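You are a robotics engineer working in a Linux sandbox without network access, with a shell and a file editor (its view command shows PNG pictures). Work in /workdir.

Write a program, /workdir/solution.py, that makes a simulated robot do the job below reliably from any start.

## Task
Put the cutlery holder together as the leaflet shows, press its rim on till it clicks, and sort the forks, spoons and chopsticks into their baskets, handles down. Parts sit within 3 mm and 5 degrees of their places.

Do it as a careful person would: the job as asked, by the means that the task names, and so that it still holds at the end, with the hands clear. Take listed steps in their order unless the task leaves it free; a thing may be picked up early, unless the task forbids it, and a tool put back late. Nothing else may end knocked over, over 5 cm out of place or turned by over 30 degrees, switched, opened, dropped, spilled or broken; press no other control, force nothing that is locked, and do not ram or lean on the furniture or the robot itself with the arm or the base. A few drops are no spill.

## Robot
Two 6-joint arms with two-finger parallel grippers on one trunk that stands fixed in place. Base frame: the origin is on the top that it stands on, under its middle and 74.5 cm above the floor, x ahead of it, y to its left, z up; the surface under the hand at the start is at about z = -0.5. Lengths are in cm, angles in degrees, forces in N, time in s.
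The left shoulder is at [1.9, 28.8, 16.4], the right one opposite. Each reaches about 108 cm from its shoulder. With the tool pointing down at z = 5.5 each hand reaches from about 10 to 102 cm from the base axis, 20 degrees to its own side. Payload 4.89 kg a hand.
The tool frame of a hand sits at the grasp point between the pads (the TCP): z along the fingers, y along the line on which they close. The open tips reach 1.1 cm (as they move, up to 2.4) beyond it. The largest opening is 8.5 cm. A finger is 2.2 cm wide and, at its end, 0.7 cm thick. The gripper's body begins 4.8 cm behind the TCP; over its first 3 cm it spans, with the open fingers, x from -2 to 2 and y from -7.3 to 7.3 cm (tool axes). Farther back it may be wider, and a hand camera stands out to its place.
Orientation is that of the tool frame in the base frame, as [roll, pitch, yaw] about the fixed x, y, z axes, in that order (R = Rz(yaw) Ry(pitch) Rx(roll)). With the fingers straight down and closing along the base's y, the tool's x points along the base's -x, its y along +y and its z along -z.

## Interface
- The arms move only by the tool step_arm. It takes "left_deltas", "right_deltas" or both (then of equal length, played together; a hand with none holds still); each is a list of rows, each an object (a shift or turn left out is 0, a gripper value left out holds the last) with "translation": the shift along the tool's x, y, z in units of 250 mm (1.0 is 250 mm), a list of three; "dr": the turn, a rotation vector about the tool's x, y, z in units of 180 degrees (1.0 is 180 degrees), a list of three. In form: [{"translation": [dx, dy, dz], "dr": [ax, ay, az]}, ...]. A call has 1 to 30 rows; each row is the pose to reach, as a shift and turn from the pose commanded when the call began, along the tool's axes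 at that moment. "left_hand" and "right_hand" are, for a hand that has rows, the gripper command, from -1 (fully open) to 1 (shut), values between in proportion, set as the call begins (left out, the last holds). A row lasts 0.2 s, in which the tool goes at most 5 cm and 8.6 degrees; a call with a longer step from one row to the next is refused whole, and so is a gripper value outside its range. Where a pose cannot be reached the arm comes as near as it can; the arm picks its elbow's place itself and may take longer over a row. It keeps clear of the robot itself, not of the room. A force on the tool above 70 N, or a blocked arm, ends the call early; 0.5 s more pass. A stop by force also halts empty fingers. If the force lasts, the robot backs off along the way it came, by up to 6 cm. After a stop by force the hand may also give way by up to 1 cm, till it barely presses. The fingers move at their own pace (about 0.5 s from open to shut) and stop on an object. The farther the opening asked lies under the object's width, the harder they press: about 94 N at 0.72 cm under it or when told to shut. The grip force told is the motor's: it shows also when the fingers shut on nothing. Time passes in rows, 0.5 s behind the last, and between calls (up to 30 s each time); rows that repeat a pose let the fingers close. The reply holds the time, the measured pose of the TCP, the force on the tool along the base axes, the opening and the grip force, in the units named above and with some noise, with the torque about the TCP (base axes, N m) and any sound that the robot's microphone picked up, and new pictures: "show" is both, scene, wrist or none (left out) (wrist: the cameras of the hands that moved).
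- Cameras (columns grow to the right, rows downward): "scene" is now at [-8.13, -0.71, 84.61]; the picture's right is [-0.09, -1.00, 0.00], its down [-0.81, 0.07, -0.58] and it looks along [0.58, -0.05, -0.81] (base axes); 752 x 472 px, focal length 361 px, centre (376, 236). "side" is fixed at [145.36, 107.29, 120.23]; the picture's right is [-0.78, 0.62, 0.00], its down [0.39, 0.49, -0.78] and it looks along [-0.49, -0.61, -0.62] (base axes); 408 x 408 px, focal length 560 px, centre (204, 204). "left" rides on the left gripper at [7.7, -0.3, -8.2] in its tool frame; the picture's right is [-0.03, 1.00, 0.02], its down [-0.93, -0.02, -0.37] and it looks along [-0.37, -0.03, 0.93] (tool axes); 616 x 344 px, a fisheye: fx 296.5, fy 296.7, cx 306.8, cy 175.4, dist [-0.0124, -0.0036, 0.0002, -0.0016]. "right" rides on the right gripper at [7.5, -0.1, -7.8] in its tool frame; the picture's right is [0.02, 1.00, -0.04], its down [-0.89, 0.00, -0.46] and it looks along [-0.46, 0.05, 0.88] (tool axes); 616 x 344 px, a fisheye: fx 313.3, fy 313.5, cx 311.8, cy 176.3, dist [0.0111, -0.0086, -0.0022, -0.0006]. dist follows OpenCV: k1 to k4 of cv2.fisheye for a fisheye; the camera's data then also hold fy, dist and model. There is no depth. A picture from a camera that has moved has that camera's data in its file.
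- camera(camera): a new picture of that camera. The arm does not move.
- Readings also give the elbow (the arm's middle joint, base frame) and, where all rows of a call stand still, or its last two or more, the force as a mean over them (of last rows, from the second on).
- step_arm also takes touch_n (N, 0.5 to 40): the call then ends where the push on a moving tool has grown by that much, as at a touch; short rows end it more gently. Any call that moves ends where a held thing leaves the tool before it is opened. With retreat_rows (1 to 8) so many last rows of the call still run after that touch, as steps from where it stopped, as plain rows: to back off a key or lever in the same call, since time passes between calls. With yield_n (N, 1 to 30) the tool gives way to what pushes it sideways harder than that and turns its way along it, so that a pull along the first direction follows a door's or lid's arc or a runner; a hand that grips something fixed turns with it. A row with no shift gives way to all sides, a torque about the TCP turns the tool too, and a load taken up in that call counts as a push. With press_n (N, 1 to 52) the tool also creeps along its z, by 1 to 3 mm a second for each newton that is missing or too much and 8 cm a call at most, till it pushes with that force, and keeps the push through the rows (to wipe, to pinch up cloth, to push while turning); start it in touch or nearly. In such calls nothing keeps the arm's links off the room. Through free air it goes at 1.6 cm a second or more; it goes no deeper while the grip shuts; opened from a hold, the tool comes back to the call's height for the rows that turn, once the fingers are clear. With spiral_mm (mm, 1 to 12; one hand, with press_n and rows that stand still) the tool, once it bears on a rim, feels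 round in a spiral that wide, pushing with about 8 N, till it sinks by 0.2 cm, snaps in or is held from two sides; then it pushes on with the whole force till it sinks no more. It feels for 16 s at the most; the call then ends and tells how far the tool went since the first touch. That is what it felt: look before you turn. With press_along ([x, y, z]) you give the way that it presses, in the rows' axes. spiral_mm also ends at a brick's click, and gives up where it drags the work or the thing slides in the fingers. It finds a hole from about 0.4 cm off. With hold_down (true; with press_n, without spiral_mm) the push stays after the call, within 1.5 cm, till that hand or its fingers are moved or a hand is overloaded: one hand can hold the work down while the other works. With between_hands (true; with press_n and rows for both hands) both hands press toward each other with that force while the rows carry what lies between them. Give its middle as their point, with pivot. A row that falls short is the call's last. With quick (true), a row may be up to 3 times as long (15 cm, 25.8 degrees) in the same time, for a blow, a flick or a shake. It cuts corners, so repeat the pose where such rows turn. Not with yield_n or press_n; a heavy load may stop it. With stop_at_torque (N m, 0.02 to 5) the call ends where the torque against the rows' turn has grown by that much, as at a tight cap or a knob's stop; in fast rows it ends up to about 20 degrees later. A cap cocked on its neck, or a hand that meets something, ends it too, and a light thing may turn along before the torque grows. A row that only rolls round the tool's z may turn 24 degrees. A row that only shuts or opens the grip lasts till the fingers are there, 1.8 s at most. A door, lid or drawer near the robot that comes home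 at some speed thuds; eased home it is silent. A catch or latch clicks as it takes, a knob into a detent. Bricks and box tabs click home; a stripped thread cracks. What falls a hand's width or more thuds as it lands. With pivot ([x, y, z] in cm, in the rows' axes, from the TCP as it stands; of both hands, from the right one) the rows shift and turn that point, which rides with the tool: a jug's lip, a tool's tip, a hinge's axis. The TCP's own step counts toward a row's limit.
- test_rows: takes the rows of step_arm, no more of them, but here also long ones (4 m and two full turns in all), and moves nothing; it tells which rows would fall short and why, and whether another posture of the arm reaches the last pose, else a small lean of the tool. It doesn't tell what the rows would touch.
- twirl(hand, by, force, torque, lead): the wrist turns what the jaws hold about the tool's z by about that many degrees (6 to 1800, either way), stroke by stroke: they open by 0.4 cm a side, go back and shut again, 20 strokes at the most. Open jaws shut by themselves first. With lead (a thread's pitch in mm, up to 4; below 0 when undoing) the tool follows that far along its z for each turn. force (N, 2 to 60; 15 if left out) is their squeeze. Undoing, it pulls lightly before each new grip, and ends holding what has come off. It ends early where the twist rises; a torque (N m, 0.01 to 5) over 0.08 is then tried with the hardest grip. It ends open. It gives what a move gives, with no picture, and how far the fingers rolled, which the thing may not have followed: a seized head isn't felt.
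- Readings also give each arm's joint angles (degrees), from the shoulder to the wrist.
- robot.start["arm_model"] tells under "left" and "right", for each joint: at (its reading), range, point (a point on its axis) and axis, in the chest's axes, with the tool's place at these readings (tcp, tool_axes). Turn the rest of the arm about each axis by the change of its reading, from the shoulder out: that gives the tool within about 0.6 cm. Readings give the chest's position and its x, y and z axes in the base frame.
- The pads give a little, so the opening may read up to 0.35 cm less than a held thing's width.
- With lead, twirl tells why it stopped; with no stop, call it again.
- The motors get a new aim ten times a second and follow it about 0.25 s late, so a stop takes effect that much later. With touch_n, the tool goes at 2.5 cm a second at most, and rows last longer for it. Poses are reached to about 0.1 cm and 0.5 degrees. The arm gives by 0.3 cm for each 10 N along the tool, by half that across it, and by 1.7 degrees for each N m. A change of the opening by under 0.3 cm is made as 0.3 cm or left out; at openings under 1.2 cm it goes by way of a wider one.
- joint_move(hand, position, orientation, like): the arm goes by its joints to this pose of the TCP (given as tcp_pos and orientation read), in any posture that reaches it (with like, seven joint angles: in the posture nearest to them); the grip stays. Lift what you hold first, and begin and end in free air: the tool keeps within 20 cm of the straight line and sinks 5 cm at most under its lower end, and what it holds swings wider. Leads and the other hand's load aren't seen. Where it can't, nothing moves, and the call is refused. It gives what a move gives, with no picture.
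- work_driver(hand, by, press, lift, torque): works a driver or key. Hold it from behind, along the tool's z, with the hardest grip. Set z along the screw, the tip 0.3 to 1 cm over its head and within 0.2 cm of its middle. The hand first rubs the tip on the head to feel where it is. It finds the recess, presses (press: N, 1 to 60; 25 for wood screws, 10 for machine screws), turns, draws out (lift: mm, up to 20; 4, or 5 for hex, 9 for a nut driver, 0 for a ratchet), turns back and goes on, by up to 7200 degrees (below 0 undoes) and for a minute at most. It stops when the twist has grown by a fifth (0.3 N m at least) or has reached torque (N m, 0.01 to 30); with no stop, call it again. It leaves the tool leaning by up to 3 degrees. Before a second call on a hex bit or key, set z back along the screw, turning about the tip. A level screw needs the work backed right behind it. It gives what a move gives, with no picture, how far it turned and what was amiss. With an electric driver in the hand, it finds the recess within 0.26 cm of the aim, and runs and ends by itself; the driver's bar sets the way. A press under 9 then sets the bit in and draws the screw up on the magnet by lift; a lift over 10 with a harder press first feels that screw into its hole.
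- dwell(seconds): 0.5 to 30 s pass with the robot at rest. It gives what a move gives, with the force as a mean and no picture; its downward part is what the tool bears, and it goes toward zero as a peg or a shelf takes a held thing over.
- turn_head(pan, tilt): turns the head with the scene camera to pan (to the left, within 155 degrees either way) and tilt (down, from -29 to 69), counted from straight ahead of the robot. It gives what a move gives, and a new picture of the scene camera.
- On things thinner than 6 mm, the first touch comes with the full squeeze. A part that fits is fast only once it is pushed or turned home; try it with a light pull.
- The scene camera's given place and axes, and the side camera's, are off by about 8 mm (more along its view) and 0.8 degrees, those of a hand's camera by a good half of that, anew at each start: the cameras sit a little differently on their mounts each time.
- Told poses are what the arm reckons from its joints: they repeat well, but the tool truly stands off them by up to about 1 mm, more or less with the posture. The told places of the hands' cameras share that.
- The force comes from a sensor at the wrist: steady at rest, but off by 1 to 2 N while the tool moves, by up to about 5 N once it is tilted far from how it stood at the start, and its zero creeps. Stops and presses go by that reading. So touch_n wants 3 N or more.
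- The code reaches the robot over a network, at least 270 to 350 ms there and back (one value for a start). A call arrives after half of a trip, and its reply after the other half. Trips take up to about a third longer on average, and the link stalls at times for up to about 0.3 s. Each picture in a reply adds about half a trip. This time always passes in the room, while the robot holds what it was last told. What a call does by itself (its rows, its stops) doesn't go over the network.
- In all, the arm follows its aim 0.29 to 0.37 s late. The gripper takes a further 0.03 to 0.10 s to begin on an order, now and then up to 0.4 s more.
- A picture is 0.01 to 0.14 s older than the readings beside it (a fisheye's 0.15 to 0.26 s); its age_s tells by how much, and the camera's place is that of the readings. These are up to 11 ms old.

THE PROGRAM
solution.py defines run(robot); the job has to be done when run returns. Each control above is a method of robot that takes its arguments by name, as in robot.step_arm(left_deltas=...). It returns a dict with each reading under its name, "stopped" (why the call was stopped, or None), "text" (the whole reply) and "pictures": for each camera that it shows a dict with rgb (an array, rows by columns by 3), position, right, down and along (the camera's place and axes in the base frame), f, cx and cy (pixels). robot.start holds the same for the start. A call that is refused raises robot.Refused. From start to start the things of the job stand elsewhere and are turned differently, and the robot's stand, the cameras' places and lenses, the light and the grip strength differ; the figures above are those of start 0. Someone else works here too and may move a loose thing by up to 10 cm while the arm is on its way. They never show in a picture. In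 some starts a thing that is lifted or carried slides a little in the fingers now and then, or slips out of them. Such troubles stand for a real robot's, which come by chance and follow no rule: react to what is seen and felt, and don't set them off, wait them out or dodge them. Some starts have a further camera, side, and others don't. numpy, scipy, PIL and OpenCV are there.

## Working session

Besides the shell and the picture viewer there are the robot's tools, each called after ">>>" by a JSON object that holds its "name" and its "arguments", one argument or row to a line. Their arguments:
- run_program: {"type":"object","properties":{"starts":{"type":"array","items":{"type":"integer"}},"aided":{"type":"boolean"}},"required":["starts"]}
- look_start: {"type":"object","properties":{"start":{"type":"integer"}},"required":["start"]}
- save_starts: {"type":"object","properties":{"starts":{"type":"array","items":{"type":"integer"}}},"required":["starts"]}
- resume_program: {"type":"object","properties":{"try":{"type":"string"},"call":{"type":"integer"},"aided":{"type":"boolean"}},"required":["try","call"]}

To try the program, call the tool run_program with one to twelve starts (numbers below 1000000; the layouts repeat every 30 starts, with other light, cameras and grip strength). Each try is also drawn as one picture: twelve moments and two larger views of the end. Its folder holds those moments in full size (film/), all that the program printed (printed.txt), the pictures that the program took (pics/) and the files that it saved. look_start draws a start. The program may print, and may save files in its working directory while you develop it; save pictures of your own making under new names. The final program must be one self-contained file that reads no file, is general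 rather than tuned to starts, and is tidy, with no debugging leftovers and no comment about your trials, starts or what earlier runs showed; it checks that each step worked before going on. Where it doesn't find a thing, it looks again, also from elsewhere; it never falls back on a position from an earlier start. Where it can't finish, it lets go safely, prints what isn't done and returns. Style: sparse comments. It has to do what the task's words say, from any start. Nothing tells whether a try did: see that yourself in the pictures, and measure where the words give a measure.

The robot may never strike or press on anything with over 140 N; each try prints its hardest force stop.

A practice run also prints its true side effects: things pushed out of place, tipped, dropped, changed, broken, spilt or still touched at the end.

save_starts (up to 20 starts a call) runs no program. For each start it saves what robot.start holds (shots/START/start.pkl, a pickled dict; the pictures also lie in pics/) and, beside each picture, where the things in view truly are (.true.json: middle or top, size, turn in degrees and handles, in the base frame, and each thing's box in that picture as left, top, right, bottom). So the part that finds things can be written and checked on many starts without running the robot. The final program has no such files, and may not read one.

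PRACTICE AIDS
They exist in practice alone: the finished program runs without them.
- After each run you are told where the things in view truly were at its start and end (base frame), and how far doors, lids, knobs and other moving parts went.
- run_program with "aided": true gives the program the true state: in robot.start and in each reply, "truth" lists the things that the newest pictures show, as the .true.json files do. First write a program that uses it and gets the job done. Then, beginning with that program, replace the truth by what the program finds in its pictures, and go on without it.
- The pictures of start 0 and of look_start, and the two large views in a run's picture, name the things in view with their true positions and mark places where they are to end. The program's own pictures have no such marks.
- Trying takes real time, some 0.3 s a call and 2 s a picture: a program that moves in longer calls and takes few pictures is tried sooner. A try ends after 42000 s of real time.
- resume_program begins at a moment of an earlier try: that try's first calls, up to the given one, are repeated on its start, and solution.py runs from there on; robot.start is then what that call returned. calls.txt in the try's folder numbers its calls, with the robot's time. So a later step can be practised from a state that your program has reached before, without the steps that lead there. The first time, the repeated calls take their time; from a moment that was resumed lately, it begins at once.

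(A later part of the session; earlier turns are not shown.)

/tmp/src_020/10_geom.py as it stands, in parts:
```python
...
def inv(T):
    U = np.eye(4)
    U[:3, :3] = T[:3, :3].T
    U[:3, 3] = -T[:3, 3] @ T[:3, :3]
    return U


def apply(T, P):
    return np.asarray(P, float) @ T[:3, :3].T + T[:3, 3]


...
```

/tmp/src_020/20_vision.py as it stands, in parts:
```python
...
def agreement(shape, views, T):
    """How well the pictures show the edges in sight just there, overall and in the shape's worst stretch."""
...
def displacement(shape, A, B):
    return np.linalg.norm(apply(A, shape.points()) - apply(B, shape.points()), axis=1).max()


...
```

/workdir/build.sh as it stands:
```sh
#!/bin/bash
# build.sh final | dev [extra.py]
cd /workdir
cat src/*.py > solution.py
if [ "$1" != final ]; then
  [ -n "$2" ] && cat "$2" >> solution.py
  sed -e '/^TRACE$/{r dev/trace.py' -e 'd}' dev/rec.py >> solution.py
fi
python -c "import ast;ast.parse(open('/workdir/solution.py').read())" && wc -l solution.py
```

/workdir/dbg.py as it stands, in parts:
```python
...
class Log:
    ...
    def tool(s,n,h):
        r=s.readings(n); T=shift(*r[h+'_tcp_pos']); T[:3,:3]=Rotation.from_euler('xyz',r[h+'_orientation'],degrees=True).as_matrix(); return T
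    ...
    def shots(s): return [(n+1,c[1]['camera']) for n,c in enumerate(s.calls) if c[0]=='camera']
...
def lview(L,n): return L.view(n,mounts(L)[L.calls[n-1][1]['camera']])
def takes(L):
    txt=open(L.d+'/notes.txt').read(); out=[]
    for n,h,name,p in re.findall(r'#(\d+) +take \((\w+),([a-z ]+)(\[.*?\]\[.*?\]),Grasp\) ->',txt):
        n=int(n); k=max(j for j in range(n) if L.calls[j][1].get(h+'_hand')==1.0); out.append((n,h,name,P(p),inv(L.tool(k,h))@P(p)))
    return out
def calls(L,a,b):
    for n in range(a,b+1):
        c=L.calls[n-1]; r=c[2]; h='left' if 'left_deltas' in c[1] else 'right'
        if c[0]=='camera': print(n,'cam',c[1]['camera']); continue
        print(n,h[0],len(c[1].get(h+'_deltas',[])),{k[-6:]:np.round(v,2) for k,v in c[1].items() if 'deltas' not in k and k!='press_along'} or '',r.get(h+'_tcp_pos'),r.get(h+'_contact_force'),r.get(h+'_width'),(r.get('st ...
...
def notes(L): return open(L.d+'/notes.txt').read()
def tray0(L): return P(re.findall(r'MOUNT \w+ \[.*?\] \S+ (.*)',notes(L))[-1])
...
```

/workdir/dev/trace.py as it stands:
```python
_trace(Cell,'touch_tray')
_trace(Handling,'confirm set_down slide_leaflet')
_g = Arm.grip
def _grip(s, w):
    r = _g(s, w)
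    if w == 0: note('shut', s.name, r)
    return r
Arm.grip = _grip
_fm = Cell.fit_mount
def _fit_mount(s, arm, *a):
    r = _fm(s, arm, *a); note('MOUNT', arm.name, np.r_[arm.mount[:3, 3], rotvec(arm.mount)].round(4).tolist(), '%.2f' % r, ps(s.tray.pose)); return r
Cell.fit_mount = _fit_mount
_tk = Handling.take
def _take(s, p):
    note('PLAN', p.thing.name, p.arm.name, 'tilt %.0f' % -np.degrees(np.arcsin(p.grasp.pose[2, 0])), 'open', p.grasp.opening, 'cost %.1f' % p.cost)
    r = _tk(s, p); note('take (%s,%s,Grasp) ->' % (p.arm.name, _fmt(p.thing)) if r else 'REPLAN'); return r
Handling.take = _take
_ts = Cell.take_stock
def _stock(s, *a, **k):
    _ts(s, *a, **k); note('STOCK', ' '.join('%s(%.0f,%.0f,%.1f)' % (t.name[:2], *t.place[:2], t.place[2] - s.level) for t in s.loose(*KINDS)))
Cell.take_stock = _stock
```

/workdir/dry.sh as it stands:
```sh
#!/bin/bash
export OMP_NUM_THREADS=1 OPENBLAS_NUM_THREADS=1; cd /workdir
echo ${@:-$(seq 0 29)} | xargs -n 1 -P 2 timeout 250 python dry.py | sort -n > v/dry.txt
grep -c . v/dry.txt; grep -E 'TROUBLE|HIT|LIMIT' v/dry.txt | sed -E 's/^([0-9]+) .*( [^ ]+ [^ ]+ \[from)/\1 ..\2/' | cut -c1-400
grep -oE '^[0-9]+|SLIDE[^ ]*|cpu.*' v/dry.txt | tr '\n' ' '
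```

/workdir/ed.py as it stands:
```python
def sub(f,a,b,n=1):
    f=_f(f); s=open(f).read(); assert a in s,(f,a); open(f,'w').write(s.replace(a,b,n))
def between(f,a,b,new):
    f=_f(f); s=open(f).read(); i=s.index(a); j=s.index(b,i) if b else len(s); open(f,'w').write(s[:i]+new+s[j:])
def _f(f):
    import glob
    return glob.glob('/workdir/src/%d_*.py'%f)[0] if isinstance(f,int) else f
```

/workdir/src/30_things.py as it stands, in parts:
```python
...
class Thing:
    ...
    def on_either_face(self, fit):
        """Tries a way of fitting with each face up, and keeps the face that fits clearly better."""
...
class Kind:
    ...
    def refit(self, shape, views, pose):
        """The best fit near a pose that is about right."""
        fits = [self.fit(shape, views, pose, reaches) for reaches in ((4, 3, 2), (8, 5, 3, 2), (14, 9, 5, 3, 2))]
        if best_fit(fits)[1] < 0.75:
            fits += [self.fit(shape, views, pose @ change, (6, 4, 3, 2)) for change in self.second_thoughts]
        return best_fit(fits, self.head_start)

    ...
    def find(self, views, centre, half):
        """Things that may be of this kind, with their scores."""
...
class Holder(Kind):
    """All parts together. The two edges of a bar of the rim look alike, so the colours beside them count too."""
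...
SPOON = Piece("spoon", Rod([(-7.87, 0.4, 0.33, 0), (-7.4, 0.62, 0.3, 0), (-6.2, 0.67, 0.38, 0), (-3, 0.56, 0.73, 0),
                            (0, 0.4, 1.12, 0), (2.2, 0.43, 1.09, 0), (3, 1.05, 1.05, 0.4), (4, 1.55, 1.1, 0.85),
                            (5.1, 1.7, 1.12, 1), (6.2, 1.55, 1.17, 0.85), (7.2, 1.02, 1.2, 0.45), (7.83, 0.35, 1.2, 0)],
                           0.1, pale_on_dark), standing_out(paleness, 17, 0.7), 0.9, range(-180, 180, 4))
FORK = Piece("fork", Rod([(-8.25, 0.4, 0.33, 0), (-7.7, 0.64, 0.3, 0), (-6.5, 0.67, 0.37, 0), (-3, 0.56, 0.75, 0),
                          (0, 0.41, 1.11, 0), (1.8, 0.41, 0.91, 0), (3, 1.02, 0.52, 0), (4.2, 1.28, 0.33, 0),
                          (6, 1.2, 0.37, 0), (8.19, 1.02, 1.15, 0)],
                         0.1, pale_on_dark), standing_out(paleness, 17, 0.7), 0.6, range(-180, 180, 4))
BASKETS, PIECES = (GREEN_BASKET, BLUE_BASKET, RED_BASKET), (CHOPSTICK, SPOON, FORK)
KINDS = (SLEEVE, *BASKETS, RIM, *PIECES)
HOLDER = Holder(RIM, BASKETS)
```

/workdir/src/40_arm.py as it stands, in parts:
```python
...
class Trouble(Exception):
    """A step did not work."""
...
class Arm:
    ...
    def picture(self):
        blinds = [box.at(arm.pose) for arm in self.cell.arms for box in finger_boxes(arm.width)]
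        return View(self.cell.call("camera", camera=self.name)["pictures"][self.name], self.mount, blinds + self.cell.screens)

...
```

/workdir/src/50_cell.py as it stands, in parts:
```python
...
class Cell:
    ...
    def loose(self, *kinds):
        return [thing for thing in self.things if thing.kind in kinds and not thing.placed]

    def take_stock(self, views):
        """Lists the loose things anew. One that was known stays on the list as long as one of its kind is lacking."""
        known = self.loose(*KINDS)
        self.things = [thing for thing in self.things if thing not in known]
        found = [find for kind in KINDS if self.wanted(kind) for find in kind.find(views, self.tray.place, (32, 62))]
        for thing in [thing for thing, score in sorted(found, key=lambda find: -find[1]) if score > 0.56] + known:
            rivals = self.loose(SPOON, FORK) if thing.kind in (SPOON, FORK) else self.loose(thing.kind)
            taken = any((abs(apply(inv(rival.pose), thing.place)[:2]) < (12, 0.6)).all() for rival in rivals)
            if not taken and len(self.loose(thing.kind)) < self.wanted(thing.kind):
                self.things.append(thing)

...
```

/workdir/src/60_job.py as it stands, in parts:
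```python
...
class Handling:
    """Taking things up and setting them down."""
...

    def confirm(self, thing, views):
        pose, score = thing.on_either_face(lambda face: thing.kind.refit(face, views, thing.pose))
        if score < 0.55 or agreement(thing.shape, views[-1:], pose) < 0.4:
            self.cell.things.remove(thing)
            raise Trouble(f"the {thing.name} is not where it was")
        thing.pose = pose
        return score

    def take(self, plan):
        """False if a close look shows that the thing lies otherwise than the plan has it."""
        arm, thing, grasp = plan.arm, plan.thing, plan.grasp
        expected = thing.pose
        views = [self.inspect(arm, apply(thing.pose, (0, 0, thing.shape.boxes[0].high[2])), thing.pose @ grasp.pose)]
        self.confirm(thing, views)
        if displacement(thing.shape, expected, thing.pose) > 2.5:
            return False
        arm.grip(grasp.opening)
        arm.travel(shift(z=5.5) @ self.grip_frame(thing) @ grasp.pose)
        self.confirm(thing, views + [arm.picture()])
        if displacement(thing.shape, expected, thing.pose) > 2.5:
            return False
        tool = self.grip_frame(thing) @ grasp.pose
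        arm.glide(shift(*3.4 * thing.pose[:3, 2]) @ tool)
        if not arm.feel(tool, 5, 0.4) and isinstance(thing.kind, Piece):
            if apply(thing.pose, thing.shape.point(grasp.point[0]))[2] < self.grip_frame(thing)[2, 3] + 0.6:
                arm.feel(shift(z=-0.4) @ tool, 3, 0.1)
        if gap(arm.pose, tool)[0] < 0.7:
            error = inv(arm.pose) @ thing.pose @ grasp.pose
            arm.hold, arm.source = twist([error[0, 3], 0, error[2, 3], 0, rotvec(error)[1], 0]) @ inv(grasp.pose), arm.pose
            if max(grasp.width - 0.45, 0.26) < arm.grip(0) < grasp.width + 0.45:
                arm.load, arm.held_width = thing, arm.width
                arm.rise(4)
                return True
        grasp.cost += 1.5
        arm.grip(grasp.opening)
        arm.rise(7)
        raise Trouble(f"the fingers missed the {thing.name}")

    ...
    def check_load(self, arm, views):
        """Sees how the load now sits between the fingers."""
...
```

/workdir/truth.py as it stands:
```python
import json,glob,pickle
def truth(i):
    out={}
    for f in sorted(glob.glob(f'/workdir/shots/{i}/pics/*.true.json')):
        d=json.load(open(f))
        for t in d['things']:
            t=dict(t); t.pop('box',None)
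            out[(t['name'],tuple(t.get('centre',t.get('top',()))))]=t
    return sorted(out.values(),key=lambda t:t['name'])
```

```bash
cd /workdir && python - <<'E'
from ed import *
between(60,"    def confirm(","    def take(","""    def confirm(self, thing, views):
        \"\"\"Fits the thing to close views. False if it lies well off where it was seen, or is of another kind.\"\"\"
        expected, kind = thing.pose, thing.kind
        thing.pose, score = thing.on_either_face(lambda face: kind.refit(face, views, expected))
        if score < 0.5 or agreement(thing.shape, views[-1:], thing.pose) < 0.4:
            self.cell.things.remove(thing)
            raise Trouble(f"the {thing.name} is not where it was")
        twin = LOOKALIKES.get(kind)
        if twin and twin.refit(twin.shape, views, thing.pose)[1] > score + 0.05:
            thing.name, thing.shape, thing.kind = twin.name, twin.shape, twin
        return thing.kind is kind and displacement(thing.shape, expected, thing.pose) < 2

""")
sub(60,"""        expected = thing.pose
        views = [self.inspect""","""        views = [self.inspect""")
sub(60,"""        self.confirm(thing, views)
        if displacement(thing.shape, expected, thing.pose) > 2.5:
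""","""        if not self.confirm(thing, views):
""")
sub(60,"""        self.confirm(thing, views + [arm.picture()])
        if displacement(thing.shape, expected, thing.pose) > 2.5:
""","""        if not self.confirm(thing, views + [arm.picture()]):
""")
sub(30,"HOLDER = Holder(","LOOKALIKES = {SPOON: FORK, FORK: SPOON}\nHOLDER = Holder(")
sub(50,"rivals = self.loose(SPOON, FORK) if thing.kind in (SPOON, FORK) else self.loose(thing.kind)","rivals = self.loose(thing.kind, LOOKALIKES.get(thing.kind, thing.kind))")
E
cat > t3.py <<'E'
from dbg import *
import builtins,types; builtins.note=lambda *a:OUT.append(' '.join(map(str,a)))
K={k.name:k for k in KINDS}
for d in sorted(glob.glob('runs/020_*')+glob.glob('runs/019_*')):
    L=Log(d); tk=takes(L)
    for n,name,dl in re.findall(r'#(\d+) load ([a-z ]+) (\[.*?\])',notes(L)):
        n=int(n)
        if K[name] in PIECES or np.linalg.norm(np.array(dl[1:-1].split(),float))<.2: continue
        m,h,_,p,hold=[t for t in tk if t[0]<n][-1]; OUT=[]
        arm=types.SimpleNamespace(load=Thing(name,K[name].shape,p,K[name]),pose=L.tool(n,h),hold=hold)
        try: Handling(None).check_load(arm,[lview(L,n)])
        except Trouble as e: OUT.append(str(e))
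        print(d,n,dl,OUT)
E
OMP_NUM_THREADS=1 timeout 550 python t3.py
```

```text
runs/019_start31 116 [-0.05 -0.02  0.22] ['load blue basket [-0.03  0.01  0.21] [-0.4 -0.1  0.1] 0.90 1 0']
runs/019_start35 140 [-0.03 -0.24 -0.67] ['load red basket [ 0.03 -0.24 -0.67] [-1.4  0.  -0. ] 0.90 1 0']
runs/019_start36 91 [ 0.01 -0.32 -0.07] ['load sleeve [ 0.04 -0.31 -0.07] [-0.3  0.1 -0.1] 0.79 1 0']
runs/020_start120 120 [-0.02  0.02 -0.59] ['load blue basket [ 0.01  0.01 -0.6 ] [ 0.2 -0.  -0. ] 0.91 1 0']
runs/020_start122 91 [0.06 0.2  0.19] ['load green basket [-0.01  0.21  0.2 ] [ 1.6 -0.  -0. ] 0.90 1 0']
runs/020_start124 170 [ 0.03  0.03 -1.07] ['load red basket [-0.04  0.01 -1.07] [-0.2  0.1 -0.2] 0.85 1 0']
runs/020_start129 155 [ 0.01 -0.62 -0.64] ['load red basket [ 0.   -3.35  0.61] [-16.3  -0.   -0. ] 0.97 1 0', 'the red basket is not in the hand as it was']
runs/020_start130 68 [ 0.01  0.28 -0.06] ['load sleeve [ 0.07  0.35 -0.01] [ 0.7  0.  -0. ] 0.82 1 0']
runs/020_start131 69 [ 0.02  0.24 -0.04] ['load sleeve [ 0.04  0.24 -0.04] [0.7 0.1 0. ] 0.81 1 0']
```

```bash
cd /workdir && cat > t4.py <<'E'
from dbg import *
import builtins; builtins.note=lambda *a:None
def surveys(L):
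    txt=notes(L); n=int(re.search(r'#(\d+) STOCK',txt)[1]); sh=[k for k,h in L.shots() if k<=n]
    last=L.calls[sh[-1]-1][1]['camera']; a=[k for k in sh if L.calls[k-1][1]['camera'] not in (last,'scene')]
    return [lview(L,k) for k in a[-3:]+sh[-3:]]
if __name__=='__main__':
  for d in sys.argv[1:]:
    L=Log(d); V=surveys(L); H=tray0(L); s=''
    for k in KINDS:
        f=sorted(k.find(V,H[:3,3],(32,62)),key=lambda f:-f[1]); u=[]
        for t,sc in f:
            if not any((abs(apply(inv(r.pose), t.place)[:2]) < (12, 0.6)).all() for r,_ in u): u.append((t,sc))
        s+=' %s %.2f/%.2f'%(k.name[:2],u[k.count-1][1] if len(u)>=k.count else 0,u[k.count][1] if len(u)>k.count else 0)
    print(d[5:],s,flush=True)
E
ls -d runs/020_* | OMP_NUM_THREADS=1 timeout 550 xargs -n 6 -P 2 python t4.py
```

```text
020_start120  sl 0.88/0.47 gr 0.83/0.35 bl 0.68/0.44 re 0.67/0.39 ri 0.84/0.44 ch 0.78/0.36 sp 0.87/0.58 fo 0.73/0.52
020_start127  sl 0.82/0.42 gr 0.84/0.39 bl 0.82/0.47 re 0.83/0.44 ri 0.86/0.41 ch 0.72/0.00 sp 0.82/0.59 fo 0.73/0.54
020_start128  sl 0.76/0.37 gr 0.72/0.32 bl 0.77/0.45 re 0.76/0.35 ri 0.73/0.35 ch 0.78/0.40 sp 0.78/0.60 fo 0.77/0.49
020_start121  sl 0.78/0.37 gr 0.85/0.43 bl 0.75/0.37 re 0.76/0.39 ri 0.81/0.39 ch 0.81/0.36 sp 0.84/0.62 fo 0.76/0.56
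020_start122  sl 0.69/0.38 gr 0.75/0.39 bl 0.84/0.48 re 0.81/0.37 ri 0.82/0.40 ch 0.79/0.00 sp 0.79/0.68 fo 0.82/0.51
020_start129  sl 0.81/0.46 gr 0.81/0.38 bl 0.76/0.34 re 0.74/0.44 ri 0.78/0.39 ch 0.89/0.00 sp 0.83/0.65 fo 0.82/0.55
020_start130  sl 0.79/0.38 gr 0.84/0.31 bl 0.84/0.39 re 0.83/0.43 ri 0.84/0.39 ch 0.82/0.34 sp 0.87/0.59 fo 0.86/0.57
020_start123  sl 0.61/0.34 gr 0.78/0.43 bl 0.68/0.53 re 0.79/0.52 ri 0.79/0.39 ch 0.53/0.37 sp 0.73/0.57 fo 0.75/0.52
020_start131  sl 0.78/0.46 gr 0.78/0.44 bl 0.79/0.43 re 0.86/0.37 ri 0.85/0.44 ch 0.73/0.00 sp 0.78/0.63 fo 0.85/0.62
020_start124  sl 0.82/0.48 gr 0.87/0.38 bl 0.75/0.33 re 0.74/0.38 ri 0.85/0.44 ch 0.77/0.42 sp 0.82/0.62 fo 0.83/0.56
020_start132  sl 0.72/0.54 gr 0.80/0.39 bl 0.80/0.37 re 0.75/0.48 ri 0.67/0.35 ch 0.78/0.35 sp 0.85/0.62 fo 0.80/0.48
020_start125  sl 0.78/0.37 gr 0.82/0.40 bl 0.88/0.49 re 0.80/0.49 ri 0.80/0.38 ch 0.87/0.36 sp 0.81/0.63 fo 0.84/0.52
```

```bash
cd /workdir && ./build.sh dev && ./dry.sh 0 24
```

```text
1852 solution.py
2
0 cpu 11 24 cpu 6 
```

>>> {"name": "run_program", "arguments": {
  "starts": [133,134,135,136,137,138,139,140,141,142,143,144]
}}

```text
start 133: the program ran to its end; ended at 1004 s after 365 calls; force stops 0; side effects: none; picture: runs/021_start133/film.png
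truly, at the start (base frame, cm): steel sleeve middle [69.8, 10.5, 4.5], turned -92.0 degrees; green chopstick basket middle [41.0, -36.1, 5.2], turned -73.0 degrees; red chopstick middle [53.0, -20.3, 1.4], turned -81.0 degrees; red chopstick middle [48.2, -19.9, 1.4], turned -84.0 degrees; red chopstick middle [54.5, 42.8, 1.4], turned 94.0 degrees; red chopstick middle [50.7, 42.9, 1.4], turned 94.0 degrees; blue spoon basket middle [44.5, 37.7, 5.5], turned -120.0 degrees; cream spoon middle [64.2, -25.0, 0.9], turned 1.0 degrees; cream spoon middle [62.0, -12.1, 0.9], turned 168.0 degrees; cream spoon middle [63.9, 30.9, 0.9], turned -179.0 degrees; cream spoon middle [65.7, 42.6, 0.9], turned 5.0 degrees; red fork basket middle [54.2, -38.6, 5.1], turned -50.0 degrees; cream fork middle [64.5, -30.6, 0.9], turned -160.0 degrees; cream fork middle [63.7, -19.6, 0.9], turned 0.0 degrees; cream fork middle [64.9, 35.7, 0.9], turned -11.0 degrees; cream fork middle [62.8, 55.3, 0.7], turned -47.0 degrees
truly, at the end (base frame, cm): steel sleeve middle [53.9, 11.2, 5.1], turned -92.0 degrees; green chopstick basket middle [53.6, 3.6, 6.1], turned 89.0 degrees; red chopstick middle [53.0, -20.3, 1.4], turned -81.0 degrees; red chopstick middle [51.0, -19.3, 1.4], turned -75.0 degrees; red chopstick middle [52.1, 1.8, 11.9], turned -61.0 degrees; red chopstick middle [52.3, 5.4, 11.9], turned 85.0 degrees; blue spoon basket middle [53.9, 11.3, 6.1], turned 88.0 degrees; cream spoon middle [64.2, -25.0, 0.9], turned 1.0 degrees; cream spoon middle [62.0, -12.1, 0.9], turned 168.0 degrees; cream spoon middle [63.9, 30.9, 0.9], turned -179.0 degrees; cream spoon middle [65.7, 42.6, 0.9], turned 5.0 degrees; red fork basket middle [54.2, 19.0, 6.1], turned 88.0 degrees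; cream fork middle [64.5, -30.6, 0.9], turned -160.0 degrees; cream fork middle [63.7, -19.6, 0.9], turned 0.0 degrees; cream fork middle [64.9, 35.7, 0.9], turned -11.0 degrees; cream fork middle [62.8, 55.3, 0.7], turned -47.0 degrees
retry: the rim is not where it was
retry: the chopstick slipped out of the fingers
retry: there is no room to work
retry: there is no room to work
retry: there is no room to work
retry: there is no room to work
retry: there is no room to work
Stopped: there is no room to work. Not done: sorting chopstick 3, sorting chopstick 4, sorting spoon 1, sorting spoon 2, sorting spoon 3, sorting spoon 4, sorting fork 1, sorting fork 2, sorting fork 3, sorting fork 4.
real 1213 s, cpu 214 s

start 134: the program ran to its end; ended at 803 s after 315 calls; force stops 0; side effects: none; picture: runs/021_start134/film.png
truly, at the start (base frame, cm): steel sleeve middle [60.6, 7.8, 4.5], turned -83.0 degrees; green chopstick basket middle [35.7, -16.1, 5.5], turned -96.0 degrees; red chopstick middle [44.9, -20.9, 1.4], turned -98.0 degrees; red chopstick middle [40.6, -21.5, 1.4], turned 86.0 degrees; red chopstick middle [44.4, 42.2, 1.4], turned 82.0 degrees; red chopstick middle [40.4, 41.2, 1.4], turned 83.0 degrees; blue spoon basket middle [32.3, 39.6, 5.5], turned 28.0 degrees; cream spoon middle [56.1, -25.4, 0.9], turned 7.0 degrees; cream spoon middle [57.4, -11.8, 0.9], turned 164.0 degrees; cream spoon middle [54.1, 29.7, 0.9], turned -5.0 degrees; cream spoon middle [55.9, 42.1, 0.9], turned -1.0 degrees; red fork basket middle [29.0, -35.5, 5.1], turned -74.0 degrees; cream fork middle [54.2, -31.2, 0.9], turned 5.0 degrees; cream fork middle [55.7, -20.2, 0.9], turned 6.0 degrees; cream fork middle [54.4, 34.5, 0.9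], turned -171.0 degrees; cream fork middle [57.2, 51.9, 0.8], turned -47.0 degrees
truly, at the end (base frame, cm): steel sleeve middle [45.9, 10.7, 5.1], turned -90.0 degrees; green chopstick basket middle [45.9, 3.0, 6.1], turned -90.0 degrees; red chopstick middle [45.0, -20.8, 1.4], turned -98.0 degrees; red chopstick middle [40.7, -21.5, 1.4], turned 86.0 degrees; red chopstick middle [44.4, 42.3, 1.4], turned 82.0 degrees; red chopstick middle [40.4, 41.2, 1.4], turned 83.0 degrees; blue spoon basket middle [45.8, 10.7, 6.1], turned 90.0 degrees; cream spoon middle [56.2, -25.4, 0.9], turned 7.0 degrees; cream spoon middle [57.4, -11.8, 0.9], turned 164.0 degrees; cream spoon middle [54.1, 29.8, 0.9], turned -5.0 degrees; cream spoon middle [55.9, 42.1, 0.9], turned -1.0 degrees; red fork basket middle [45.7, 18.5, 6.1], turned -90.0 degrees; cream fork middle [54.2, -31.1, 0.9], turned 5.0 degrees; cream fork middle [55.7, -20.2, 0.9], turned 6.0 degrees; cream fork middle [54.4, 34.5, 0.9], turned -171.0 degrees; cream fork middle [57.3, 52.0, 0.8], turned -47.0 degrees
retry: it did not end in its place
retry: it did not end in its place
retry: it did not end in its place
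retry: it did not end in its place
retry: the rim was not felt where it was seen
Stopped: the rim was not felt where it was seen. Not done: pressing the rim on, sorting chopstick 1, sorting chopstick 2, sorting chopstick 3, sorting chopstick 4, sorting spoon 1, sorting spoon 2, sorting spoon 3, sorting spoon 4, sorting fork 1, sorting fork 2, sorting fork 3, sorting fork 4.
real 1036 s, cpu 88 s

start 135: the program ran to its end; ended at 1586 s after 642 calls; force stops 0; side effects: none; picture: runs/021_start135/film.png
truly, at the start (base frame, cm): steel sleeve middle [58.8, 4.5, 4.7], turned -77.0 degrees; green chopstick basket middle [31.8, 28.3, 5.7], turned -81.0 degrees; red chopstick middle [42.8, -27.3, 1.6], turned -78.0 degrees; red chopstick middle [38.5, -27.3, 1.6], turned 95.0 degrees; red chopstick middle [40.4, 36.0, 1.6], turned 97.0 degrees; red chopstick middle [37.1, 35.1, 1.6], turned 101.0 degrees; blue spoon basket middle [33.2, -33.0, 5.7], turned -173.0 degrees; cream spoon middle [53.6, -30.3, 1.1], turned 5.0 degrees; cream spoon middle [55.3, -19.0, 1.1], turned 172.0 degrees; cream spoon middle [51.3, 21.6, 1.1], turned -161.0 degrees; cream spoon middle [54.4, 33.2, 1.1], turned -180.0 degrees; red fork basket middle [32.3, -44.1, 5.3], turned -40.0 degrees; cream fork middle [55.0, -35.4, 1.1], turned -4.0 degrees; cream fork middle [52.7, -24.3, 1.1], turned -12.0 degrees; cream fork middle [54.4, 28.3, 1.1], turned 6.0 degrees; cream fork middle [50.3, 38.5, 1.1], turned -10.0 degrees
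truly, at the end (base frame, cm): steel sleeve middle [42.4, 4.2, 5.3], turned -88.0 degrees; green chopstick basket middle [42.5, -3.4, 6.3], turned -88.0 degrees; red chopstick middle [41.1, -1.8, 12.1], turned -153.0 degrees; red chopstick middle [41.1, -5.4, 12.1], turned -153.0 degrees; red chopstick middle [43.9, -1.5, 12.1], turned -153.0 degrees; red chopstick middle [44.1, -5.3, 12.1], turned -153.0 degrees; blue spoon basket middle [42.3, 4.2, 6.3], turned -88.0 degrees; cream spoon middle [39.9, 5.8, 9.4], turned -179.0 degrees; cream spoon middle [40.1, 1.9, 9.4], turned -157.0 degrees; cream spoon middle [42.8, 6.1, 9.4], turned 177.0 degrees; cream spoon middle [43.0, 2.4, 9.4], turned -180.0 degrees; red fork basket middle [42.1, 11.9, 6.3], turned 92.0 degrees; cream fork middle [42.6, 13.7, 9.7], turned -177.0 degrees; cream fork middle [42.7, 9.8, 9.7], turned -169.0 degrees; cream fork middle [39.9, 13.8, 9.8], turned 172.0 degrees; cream fork middle [40.0, 10.6, 9.8], turned 149.0 degrees
The holder is assembled and the cutlery is sorted.
real 1843 s, cpu 78 s

start 136: the program ran to its end; ended at 1531 s after 624 calls; force stops 0; side effects: none; picture: runs/021_start136/film.png
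truly, at the start (base frame, cm): steel sleeve middle [62.9, -3.2, 4.8], turned -93.0 degrees; green chopstick basket middle [32.1, -37.1, 5.8], turned -134.0 degrees; red chopstick middle [44.3, -35.1, 1.7], turned -98.0 degrees; red chopstick middle [40.8, -34.9, 1.7], turned -104.0 degrees; red chopstick middle [47.8, 27.7, 1.7], turned 78.0 degrees; red chopstick middle [44.0, 28.1, 1.7], turned -111.0 degrees; blue spoon basket middle [35.3, -25.2, 5.8], turned 78.0 degrees; cream spoon middle [58.1, -39.1, 1.2], turned 8.0 degrees; cream spoon middle [57.1, -27.9, 1.2], turned 155.0 degrees; cream spoon middle [58.1, 15.6, 1.2], turned 0.0 degrees; cream spoon middle [58.2, 24.8, 1.2], turned 179.0 degrees; red fork basket middle [60.8, 39.5, 5.8], turned 148.0 degrees; cream fork middle [54.1, -44.3, 1.2], turned 0.0 degrees; cream fork middle [57.3, -34.5, 1.2], turned -171.0 degrees; cream fork middle [60.4, 20.1, 1.2], turned 7.0 degrees; cream fork middle [60.5, 31.6, 1.2], turned -175.0 degrees
truly, at the end (base frame, cm): steel sleeve middle [47.0, -3.6, 5.4], turned -93.0 degrees; green chopstick basket middle [46.7, -11.3, 6.4], turned -92.0 degrees; red chopstick middle [48.2, -9.5, 12.2], turned 178.0 degrees; red chopstick middle [48.0, -13.1, 12.2], turned 178.0 degrees; red chopstick middle [45.1, -13.1, 12.2], turned 178.0 degrees; red chopstick middle [45.4, -9.5, 12.2], turned 178.0 degrees; blue spoon basket middle [47.0, -3.6, 6.4], turned 87.0 degrees; cream spoon middle [47.7, -1.8, 9.5], turned -179.0 degrees; cream spoon middle [47.5, -5.6, 9.5], turned 179.0 degrees; cream spoon middle [44.8, -2.0, 9.5], turned -169.0 degrees; cream spoon middle [44.6, -5.8, 9.5], turned -161.0 degrees; red fork basket middle [47.4, 4.1, 6.4], turned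 87.0 degrees; cream fork middle [45.3, 6.1, 9.9], turned 177.0 degrees; cream fork middle [47.9, 2.1, 9.8], turned 179.0 degrees; cream fork middle [48.2, 6.2, 9.9], turned 164.0 degrees; cream fork middle [46.0, 1.8, 9.9], turned -93.0 degrees
retry: the chopstick slipped out of the fingers
The holder is assembled and the cutlery is sorted.
real 1728 s, cpu 81 s

start 137: the program ran to its end; ended at 2041 s after 802 calls; force stops 0; side effects: none; picture: runs/021_start137/film.png
truly, at the start (base frame, cm): steel sleeve middle [58.3, -1.6, 4.6], turned -101.0 degrees; green chopstick basket middle [30.0, -29.0, 5.6], turned 142.0 degrees; red chopstick middle [41.1, -34.1, 1.5], turned -101.0 degrees; red chopstick middle [37.7, -33.8, 1.5], turned 82.0 degrees; red chopstick middle [41.2, 29.0, 1.5], turned -94.0 degrees; red chopstick middle [37.0, 29.3, 1.5], turned 98.0 degrees; blue spoon basket middle [28.3, -39.3, 5.6], turned 24.0 degrees; cream spoon middle [55.1, -37.9, 1.0], turned 4.0 degrees; cream spoon middle [54.3, -24.8, 1.0], turned 12.0 degrees; cream spoon middle [54.8, 17.1, 1.0], turned 0.0 degrees; cream spoon middle [51.7, 27.0, 1.0], turned 14.0 degrees; red fork basket middle [29.9, 28.9, 5.6], turned 48.0 degrees; cream fork middle [51.5, -41.8, 1.0], turned 1.0 degrees; cream fork middle [54.9, -30.8, 1.0], turned -2.0 degrees; cream fork middle [53.1, 22.1, 1.0], turned -4.0 degrees; cream fork middle [58.8, 40.8, 0.7], turned -89.0 degrees
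truly, at the end (base frame, cm): steel sleeve middle [41.9, -2.3, 5.2], turned -90.0 degrees; green chopstick basket middle [41.8, -10.0, 6.2], turned -90.0 degrees; red chopstick middle [43.2, -11.8, 12.0], turned -160.0 degrees; red chopstick middle [43.2, -8.1, 12.0], turned -160.0 degrees; red chopstick middle [40.3, -8.1, 12.0], turned -160.0 degrees; red chopstick middle [40.2, -11.9, 12.0], turned -160.0 degrees; blue spoon basket middle [41.8, -2.3, 6.2], turned -90.0 degrees; cream spoon middle [47.8, -1.0, 7.4], turned -177.0 degrees; cream spoon middle [42.9, -4.8, 9.3], turned -118.0 degrees; cream spoon middle [40.1, -4.5, 9.4], turned -121.0 degrees; cream spoon middle [41.1, -1.0, 9.3], turned -28.0 degrees; red fork basket middle [42.0, 5.4, 6.2], turned -90.0 degrees; cream fork middle [39.6, 7.4, 9.7], turned -180.0 degrees; cream fork middle [39.6, 3.1, 9.7], turned -157.0 degrees; cream fork middle [42.5, 3.5, 9.7], turned -180.0 degrees; cream fork middle [42.5, 7.7, 9.7], turned 162.0 degrees
retry: the sleeve is not where it was
retry: it did not end in its place
retry: it did not end in its place
retry: the spoon slipped out of the fingers
The holder is assembled and the cutlery is sorted.
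real 2285 s, cpu 153 s

start 138: the program ran to its end; ended at 1436 s after 602 calls; force stops 0; side effects: none; picture: runs/021_start138/film.png
truly, at the start (base frame, cm): steel sleeve middle [71.2, -1.3, 4.2], turned 87.0 degrees; green chopstick basket middle [40.0, -28.0, 5.2], turned -35.0 degrees; red chopstick middle [52.2, -21.1, 1.1], turned 79.0 degrees; red chopstick middle [48.3, -20.7, 1.1], turned -105.0 degrees; red chopstick middle [56.3, 41.9, 0.8], turned 66.0 degrees; red chopstick middle [52.0, 41.6, 1.1], turned -103.0 degrees; blue spoon basket middle [42.1, -16.5, 5.2], turned 168.0 degrees; cream spoon middle [62.5, -24.6, 0.6], turned -1.0 degrees; cream spoon middle [60.0, -38.8, -0.2], turned -3.0 degrees; cream spoon middle [67.3, 27.5, 0.6], turned 51.0 degrees; cream spoon middle [66.1, 39.1, 0.6], turned -12.0 degrees; red fork basket middle [45.5, 36.9, 5.2], turned 87.0 degrees; cream fork middle [61.9, -32.2, 0.6], turned 10.0 degrees; cream fork middle [64.4, -17.9, 0.6], turned -15.0 degrees; cream fork middle [67.9, 44.6, 0.6], turned -5.0 degrees; cream fork middle [68.6, 52.2, 0.6], turned 147.0 degrees
truly, at the end (base frame, cm): steel sleeve middle [54.7, 10.1, 4.8], turned 87.0 degrees; green chopstick basket middle [54.2, 2.5, 5.8], turned 87.0 degrees; red chopstick middle [55.7, 4.3, 11.6], turned -178.0 degrees; red chopstick middle [52.5, 0.8, 11.6], turned -178.0 degrees; red chopstick middle [55.6, 0.6, 11.6], turned -178.0 degrees; red chopstick middle [52.8, 4.4, 11.6], turned -178.0 degrees; blue spoon basket middle [54.7, 10.2, 5.8], turned -93.0 degrees; cream spoon middle [55.2, 8.3, 8.9], turned 177.0 degrees; cream spoon middle [55.4, 12.0, 8.9], turned 177.0 degrees; cream spoon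 middle [52.3, 8.0, 8.9], turned -161.0 degrees; cream spoon middle [52.5, 12.2, 8.9], turned 177.0 degrees; red fork basket middle [55.0, 17.9, 5.8], turned -93.0 degrees; cream fork middle [61.9, -32.2, 0.6], turned 10.0 degrees; cream fork middle [64.4, -17.9, 0.6], turned -15.0 degrees; cream fork middle [66.1, 18.2, 0.6], turned 107.0 degrees; cream fork middle [68.6, 52.2, 0.6], turned 147.0 degrees
retry: the fork slipped out of the fingers
retry: the fingers missed the fork
retry: the fingers missed the fork
retry: the fingers missed the fork
retry: the fingers missed the fork
Stopped: the fingers missed the fork. Not done: sorting fork 1, sorting fork 2, sorting fork 3, sorting fork 4.
real 1563 s, cpu 73 s

start 139: the program ran to its end; ended at 838 s after 346 calls; force stops 4, the hardest at 91 N; side effects: none; picture: runs/021_start139/film.png
truly, at the start (base frame, cm): steel sleeve middle [58.6, 12.4, 4.7], turned 88.0 degrees; green chopstick basket middle [29.1, -16.9, 5.7], turned -94.0 degrees; red chopstick middle [41.6, -20.5, 1.6], turned 85.0 degrees; red chopstick middle [37.1, -20.1, 1.3], turned -107.0 degrees; red chopstick middle [39.7, 42.8, 1.6], turned -84.0 degrees; red chopstick middle [36.2, 42.1, 1.6], turned -89.0 degrees; blue spoon basket middle [30.2, 34.6, 5.7], turned -79.0 degrees; cream spoon middle [51.9, -24.0, 1.1], turned 1.0 degrees; cream spoon middle [53.2, -11.7, 1.1], turned -173.0 degrees; cream spoon middle [53.4, 30.5, 1.1], turned -1.0 degrees; cream spoon middle [52.4, 42.6, 1.1], turned -161.0 degrees; red fork basket middle [24.8, -34.0, 5.4], turned 104.0 degrees; cream fork middle [52.8, -31.2, 1.1], turned 23.0 degrees; cream fork middle [52.4, -19.1, 1.1], turned 5.0 degrees; cream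 fork middle [53.0, 35.9, 1.1], turned 15.0 degrees; cream fork middle [49.5, 54.3, 1.1], turned 154.0 degrees
truly, at the end (base frame, cm): steel sleeve middle [41.3, 10.9, 5.3], turned 91.0 degrees; green chopstick basket middle [41.5, 3.2, 6.3], turned -89.0 degrees; red chopstick middle [39.9, 1.4, 12.1], turned -148.0 degrees; red chopstick middle [42.9, 1.5, 12.1], turned -148.0 degrees; red chopstick middle [58.0, 4.9, 0.8], turned -89.0 degrees; red chopstick middle [39.9, 5.1, 12.1], turned -148.0 degrees; blue spoon basket middle [41.3, 10.9, 6.3], turned -89.0 degrees; cream spoon middle [51.9, -24.0, 1.1], turned 1.0 degrees; cream spoon middle [53.2, -11.7, 1.1], turned -173.0 degrees; cream spoon middle [53.4, 30.5, 1.1], turned -1.0 degrees; cream spoon middle [52.4, 42.6, 1.1], turned -161.0 degrees; red fork basket middle [41.2, 18.7, 6.3], turned 91.0 degrees; cream fork middle [52.8, -31.2, 1.1], turned 23.0 degrees; cream fork middle [52.4, -19.1, 1.1], turned 5.0 degrees; cream fork middle [53.0, 35.9, 1.1], turned 15.0 degrees; cream fork middle [49.5, 54.3, 1.1], turned 154.0 degrees
retry: the fingers missed the chopstick
retry: the chopstick is not in the hand as it was
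retry: the right arm met something
retry: the right arm met something
retry: the right arm met something
Stopped: the right arm met something. Not done: sorting chopstick 4, sorting spoon 1, sorting spoon 2, sorting spoon 3, sorting spoon 4, sorting fork 1, sorting fork 2, sorting fork 3, sorting fork 4.
real 1007 s, cpu 57 s

start 140: the program ran to its end; ended at 1658 s after 663 calls; force stops 0; side effects: none; picture: runs/021_start140/film.png
truly, at the start (base frame, cm): steel sleeve middle [59.2, 1.8, 4.3], turned -98.0 degrees; green chopstick basket middle [30.9, -27.2, 5.3], turned 79.0 degrees; red chopstick middle [41.8, -29.3, 1.2], turned -91.0 degrees; red chopstick middle [38.2, -29.3, 1.2], turned 94.0 degrees; red chopstick middle [42.9, 33.4, 1.2], turned 75.0 degrees; red chopstick middle [39.4, 33.9, 1.2], turned 78.0 degrees; blue spoon basket middle [32.8, 28.4, 5.3], turned 84.0 degrees; cream spoon middle [53.1, -35.6, 0.7], turned -7.0 degrees; cream spoon middle [52.0, -21.7, 0.7], turned 161.0 degrees; cream spoon middle [55.3, 18.6, 0.7], turned -9.0 degrees; cream spoon middle [53.9, 32.9, 0.7], turned -7.0 degrees; red fork basket middle [27.8, -44.4, 5.1], turned 9.0 degrees; cream fork middle [51.3, -40.7, 0.7], turned -8.0 degrees; cream fork middle [52.3, -28.1, 0.7], turned -7.0 degrees; cream fork middle [55.5, 23.7, 0.7], turned 9.0 degrees; cream fork middle [52.1, 43.1, 0.7], turned 117.0 degrees
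truly, at the end (base frame, cm): steel sleeve middle [43.2, 2.2, 4.9], turned -91.0 degrees; green chopstick basket middle [43.0, -5.5, 5.9], turned 89.0 degrees; red chopstick middle [41.6, -3.6, 11.7], turned 175.0 degrees; red chopstick middle [41.5, -7.3, 11.7], turned 175.0 degrees; red chopstick middle [44.5, -3.7, 11.7], turned 175.0 degrees; red chopstick middle [44.5, -7.2, 11.7], turned 175.0 degrees; blue spoon basket middle [43.2, 2.2, 5.9], turned -91.0 degrees; cream spoon middle [40.9, 4.0, 9.0], turned -180.0 degrees; cream spoon middle [41.2, -0.3, 9.0], turned -129.0 degrees; cream spoon middle [43.7, 0.1, 9.0], turned -168.0 degrees; cream spoon middle [43.8, 4.1, 9.0], turned 176.0 degrees; red fork basket middle [43.3, 10.0, 5.9], turned -91.0 degrees; cream fork middle [43.9, 11.7, 9.4], turned -179.0 degrees; cream fork middle [43.8, 8.2, 9.4], turned 174.0 degrees; cream fork middle [41.0, 12.1, 9.4], turned 172.0 degrees; cream fork middle [40.9, 7.7, 9.4], turned -159.0 degrees
retry: the green basket is not where it was
The holder is assembled and the cutlery is sorted.
real 1871 s, cpu 104 s

start 141: the program ran to its end; ended at 1710 s after 693 calls; force stops 0; side effects: none; picture: runs/021_start141/film.png
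truly, at the start (base frame, cm): steel sleeve middle [63.8, 6.3, 4.8], turned -83.0 degrees; green chopstick basket middle [39.9, -21.0, 5.8], turned -71.0 degrees; red chopstick middle [50.6, -27.5, 1.7], turned -76.0 degrees; red chopstick middle [46.8, -27.7, 1.7], turned 101.0 degrees; red chopstick middle [44.4, 35.6, 1.7], turned 107.0 degrees; red chopstick middle [40.6, 34.9, 1.7], turned 102.0 degrees; blue spoon basket middle [35.4, 29.8, 5.8], turned 77.0 degrees; cream spoon middle [64.6, -30.1, 1.2], turned 178.0 degrees; cream spoon middle [62.5, -17.3, 1.2], turned 19.0 degrees; cream spoon middle [57.5, 21.4, 1.2], turned -176.0 degrees; cream spoon middle [56.7, 33.8, 1.2], turned -175.0 degrees; red fork basket middle [36.9, -41.3, 5.6], turned -119.0 degrees; cream fork middle [63.3, -37.2, 1.2], turned 18.0 degrees; cream fork middle [61.3, -25.1, 1.2], turned 178.0 degrees; cream fork middle [58.7, 28.3, 1.2], turned -1.0 degrees; cream fork middle [53.1, 44.8, 1.2], turned 174.0 degrees
truly, at the end (base frame, cm): steel sleeve middle [48.5, 4.0, 5.4], turned -85.0 degrees; green chopstick basket middle [49.1, -3.7, 6.4], turned 95.0 degrees; red chopstick middle [47.4, -2.1, 12.2], turned -161.0 degrees; red chopstick middle [47.7, -5.6, 12.2], turned -161.0 degrees; red chopstick middle [50.3, -1.8, 12.2], turned -161.0 degrees; red chopstick middle [50.7, -5.4, 12.2], turned -161.0 degrees; blue spoon basket middle [48.5, 3.9, 6.4], turned -85.0 degrees; cream spoon middle [46.5, 1.4, 9.5], turned -153.0 degrees; cream spoon middle [46.1, 5.1, 9.5], turned -159.0 degrees; cream spoon middle [48.9, 6.0, 9.5], turned 172.0 degrees; cream spoon middle [49.3, 2.5, 9.5], turned 169.0 degrees; red fork basket middle [47.8, 11.7, 6.4], turned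 95.0 degrees; cream fork middle [48.6, 9.8, 9.9], turned -175.0 degrees; cream fork middle [48.3, 13.1, 9.9], turned -160.0 degrees; cream fork middle [45.4, 13.4, 9.9], turned -175.0 degrees; cream fork middle [45.7, 9.2, 9.9], turned -154.0 degrees
retry: the blue basket slipped out of the fingers
retry: the chopstick slipped out of the fingers
The holder is assembled and the cutlery is sorted.
real 1909 s, cpu 106 s

start 142: the program ran to its end; ended at 544 s after 211 calls; force stops 0; side effects: none; picture: runs/021_start142/film.png
truly, at the start (base frame, cm): steel sleeve middle [61.9, -0.6, 4.9], turned -94.0 degrees; green chopstick basket middle [38.2, 27.3, 5.9], turned 5.0 degrees; red chopstick middle [43.8, -30.8, 1.7], turned 86.0 degrees; red chopstick middle [40.4, -30.1, 1.7], turned -95.0 degrees; red chopstick middle [48.5, 31.7, 1.7], turned 93.0 degrees; red chopstick middle [45.0, 31.7, 1.7], turned 86.0 degrees; blue spoon basket middle [34.0, -31.4, 5.9], turned 172.0 degrees; cream spoon middle [58.1, -36.5, 1.2], turned -4.0 degrees; cream spoon middle [56.8, -26.4, 1.2], turned -6.0 degrees; cream spoon middle [58.7, 19.7, 1.2], turned -6.0 degrees; cream spoon middle [58.9, 28.7, 1.2], turned -2.0 degrees; red fork basket middle [29.4, -45.2, 5.6], turned -110.0 degrees; cream fork middle [52.0, -42.7, 1.3], turned -170.0 degrees; cream fork middle [54.6, -30.9, 1.3], turned -7.0 degrees; cream fork middle [58.8, 23.4, 1.3], turned 3.0 degrees; cream fork middle [56.5, 40.4, 1.2], turned -64.0 degrees
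truly, at the end (base frame, cm): steel sleeve middle [46.9, 0.6, 5.5], turned -94.0 degrees; green chopstick basket middle [46.3, -7.0, 6.5], turned -94.0 degrees; red chopstick middle [43.8, -30.8, 1.7], turned 86.0 degrees; red chopstick middle [40.4, -30.1, 1.7], turned -95.0 degrees; red chopstick middle [48.5, 31.7, 1.7], turned 93.0 degrees; red chopstick middle [45.0, 31.7, 1.7], turned 86.0 degrees; blue spoon basket middle [46.9, 0.7, 6.5], turned -94.0 degrees; cream spoon middle [58.1, -36.5, 1.2], turned -4.0 degrees; cream spoon middle [56.8, -26.4, 1.2], turned -6.0 degrees; cream spoon middle [58.7, 19.7, 1.2], turned -6.0 degrees; cream spoon middle [58.9, 28.7, 1.2], turned -2.0 degrees; red fork basket middle [41.8, -49.1, 2.9], turned -103.0 degrees; cream fork middle [52.0, -42.7, 1.3], turned -170.0 degrees; cream fork middle [54.6, -30.9, 1.3], turned -7.0 degrees; cream fork middle [58.8, 23.4, 1.3], turned 3.0 degrees; cream fork middle [56.5, 40.4, 1.2], turned -64.0 degrees
retry: the red basket slipped out of the fingers
retry: no red basket was found
retry: no red basket was found
retry: no red basket was found
retry: no red basket was found
Stopped: no red basket was found. Not done: fitting the red basket, fitting the rim, pressing the rim on, sorting chopstick 1, sorting chopstick 2, sorting chopstick 3, sorting chopstick 4, sorting spoon 1, sorting spoon 2, sorting spoon 3, sorting spoon 4, sorting fork 1, sorting fork 2, sorting fork 3, sorting fork 4.
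real 636 s, cpu 96 s

start 143: the program ran to its end; ended at 609 s after 238 calls; force stops 0; side effects: none; picture: runs/021_start143/film.png
truly, at the start (base frame, cm): steel sleeve middle [66.7, 7.6, 4.3], turned -83.0 degrees; green chopstick basket middle [42.8, -36.4, 5.3], turned -159.0 degrees; red chopstick middle [53.2, -26.2, 1.2], turned -78.0 degrees; red chopstick middle [50.0, -26.3, 1.2], turned 102.0 degrees; red chopstick middle [48.3, 36.3, 1.2], turned 100.0 degrees; red chopstick middle [44.9, 36.3, 1.2], turned -71.0 degrees; blue spoon basket middle [39.7, -20.8, 5.3], turned -177.0 degrees; cream spoon middle [67.5, -28.4, 0.7], turned -161.0 degrees; cream spoon middle [66.6, -16.9, 0.7], turned 12.0 degrees; cream spoon middle [62.2, 24.1, 0.7], turned 9.0 degrees; cream spoon middle [59.1, 34.8, 0.7], turned -175.0 degrees; red fork basket middle [39.6, 31.2, 5.3], turned 89.0 degrees; cream fork middle [64.2, -35.1, 0.7], turned -146.0 degrees; cream fork middle [65.5, -21.5, 0.7], turned -5.0 degrees; cream fork middle [60.0, 29.4, 0.7], turned -174.0 degrees; cream fork middle [58.3, 47.3, 0.7], turned -172.0 degrees
truly, at the end (base frame, cm): steel sleeve middle [51.6, 5.0, 4.9], turned -85.0 degrees; green chopstick basket middle [52.4, -2.7, 5.9], turned -85.0 degrees; red chopstick middle [53.2, -26.2, 1.2], turned -78.0 degrees; red chopstick middle [50.0, -26.3, 1.2], turned 102.0 degrees; red chopstick middle [48.8, 35.3, 1.4], turned 109.0 degrees; red chopstick middle [46.8, 35.8, 1.2], turned -71.0 degrees; blue spoon basket middle [51.6, 4.9, 5.9], turned -85.0 degrees; cream spoon middle [67.5, -28.4, 0.7], turned -161.0 degrees; cream spoon middle [66.6, -16.9, 0.7], turned 12.0 degrees; cream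 spoon middle [62.2, 24.1, 0.7], turned 9.0 degrees; cream spoon middle [59.1, 34.8, 0.7], turned -175.0 degrees; red fork basket middle [47.6, 28.9, 4.3], turned 65.0 degrees; cream fork middle [64.2, -35.1, 0.7], turned -146.0 degrees; cream fork middle [65.5, -21.5, 0.7], turned -5.0 degrees; cream fork middle [60.0, 29.4, 0.7], turned -174.0 degrees; cream fork middle [58.3, 47.3, 0.7], turned -172.0 degrees
retry: the blue basket slipped out of the fingers
retry: the red basket slipped out of the fingers
retry: no red basket was found
retry: no red basket was found
retry: no red basket was found
retry: no red basket was found
Stopped: no red basket was found. Not done: fitting the red basket, fitting the rim, pressing the rim on, sorting chopstick 1, sorting chopstick 2, sorting chopstick 3, sorting chopstick 4, sorting spoon 1, sorting spoon 2, sorting spoon 3, sorting spoon 4, sorting fork 1, sorting fork 2, sorting fork 3, sorting fork 4.
real 737 s, cpu 118 s

start 144: the program ran to its end; ended at 1327 s after 545 calls; force stops 0; side effects: none; picture: runs/021_start144/film.png
truly, at the start (base frame, cm): steel sleeve middle [65.5, -1.6, 4.6], turned -94.0 degrees; green chopstick basket middle [36.7, -29.3, 5.6], turned 154.0 degrees; red chopstick middle [50.2, -32.1, 1.5], turned -104.0 degrees; red chopstick middle [46.5, -31.2, 1.2], turned -115.0 degrees; red chopstick middle [49.8, 31.6, 1.5], turned 99.0 degrees; red chopstick middle [46.2, 31.2, 1.2], turned 109.0 degrees; blue spoon basket middle [40.6, 22.9, 5.6], turned -106.0 degrees; cream spoon middle [64.1, -35.3, 1.0], turned 1.0 degrees; cream spoon middle [62.5, -22.8, 1.0], turned -172.0 degrees; cream spoon middle [62.7, 18.8, 1.0], turned 160.0 degrees; cream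 spoon middle [65.6, 32.2, 1.0], turned -151.0 degrees; red fork basket middle [57.8, -49.1, 5.2], turned -160.0 degrees; cream fork middle [60.0, -39.6, 1.0], turned 4.0 degrees; cream fork middle [62.9, -30.8, 1.0], turned -2.0 degrees; cream fork middle [62.2, 24.2, 1.0], turned -22.0 degrees; cream fork middle [59.9, 42.0, 1.0], turned 179.0 degrees
truly, at the end (base frame, cm): steel sleeve middle [51.0, -0.2, 5.2], turned -90.0 degrees; green chopstick basket middle [50.8, -7.9, 6.2], turned -90.0 degrees; red chopstick middle [49.4, -9.7, 12.0], turned -163.0 degrees; red chopstick middle [49.5, -6.2, 12.0], turned -163.0 degrees; red chopstick middle [52.3, -9.7, 12.0], turned -163.0 degrees; red chopstick middle [52.3, -6.1, 12.0], turned -163.0 degrees; blue spoon basket middle [51.0, -0.2, 6.2], turned 89.0 degrees; cream spoon middle [51.7, 1.4, 9.3], turned -172.0 degrees; cream spoon middle [51.6, -2.3, 9.3], turned -176.0 degrees; cream spoon middle [48.7, -2.2, 9.3], turned -173.0 degrees; cream spoon middle [48.8, 1.6, 9.3], turned 179.0 degrees; red fork basket middle [51.0, 7.6, 6.2], turned -90.0 degrees; cream fork middle [51.5, 5.5, 9.7], turned -177.0 degrees; cream fork middle [51.6, 9.3, 9.7], turned -177.0 degrees; cream fork middle [48.6, 9.3, 9.7], turned 178.0 degrees; cream fork middle [48.7, 5.3, 9.8], turned -147.0 degrees
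The holder is assembled and the cutlery is sorted.
real 1494 s, cpu 59 s
```

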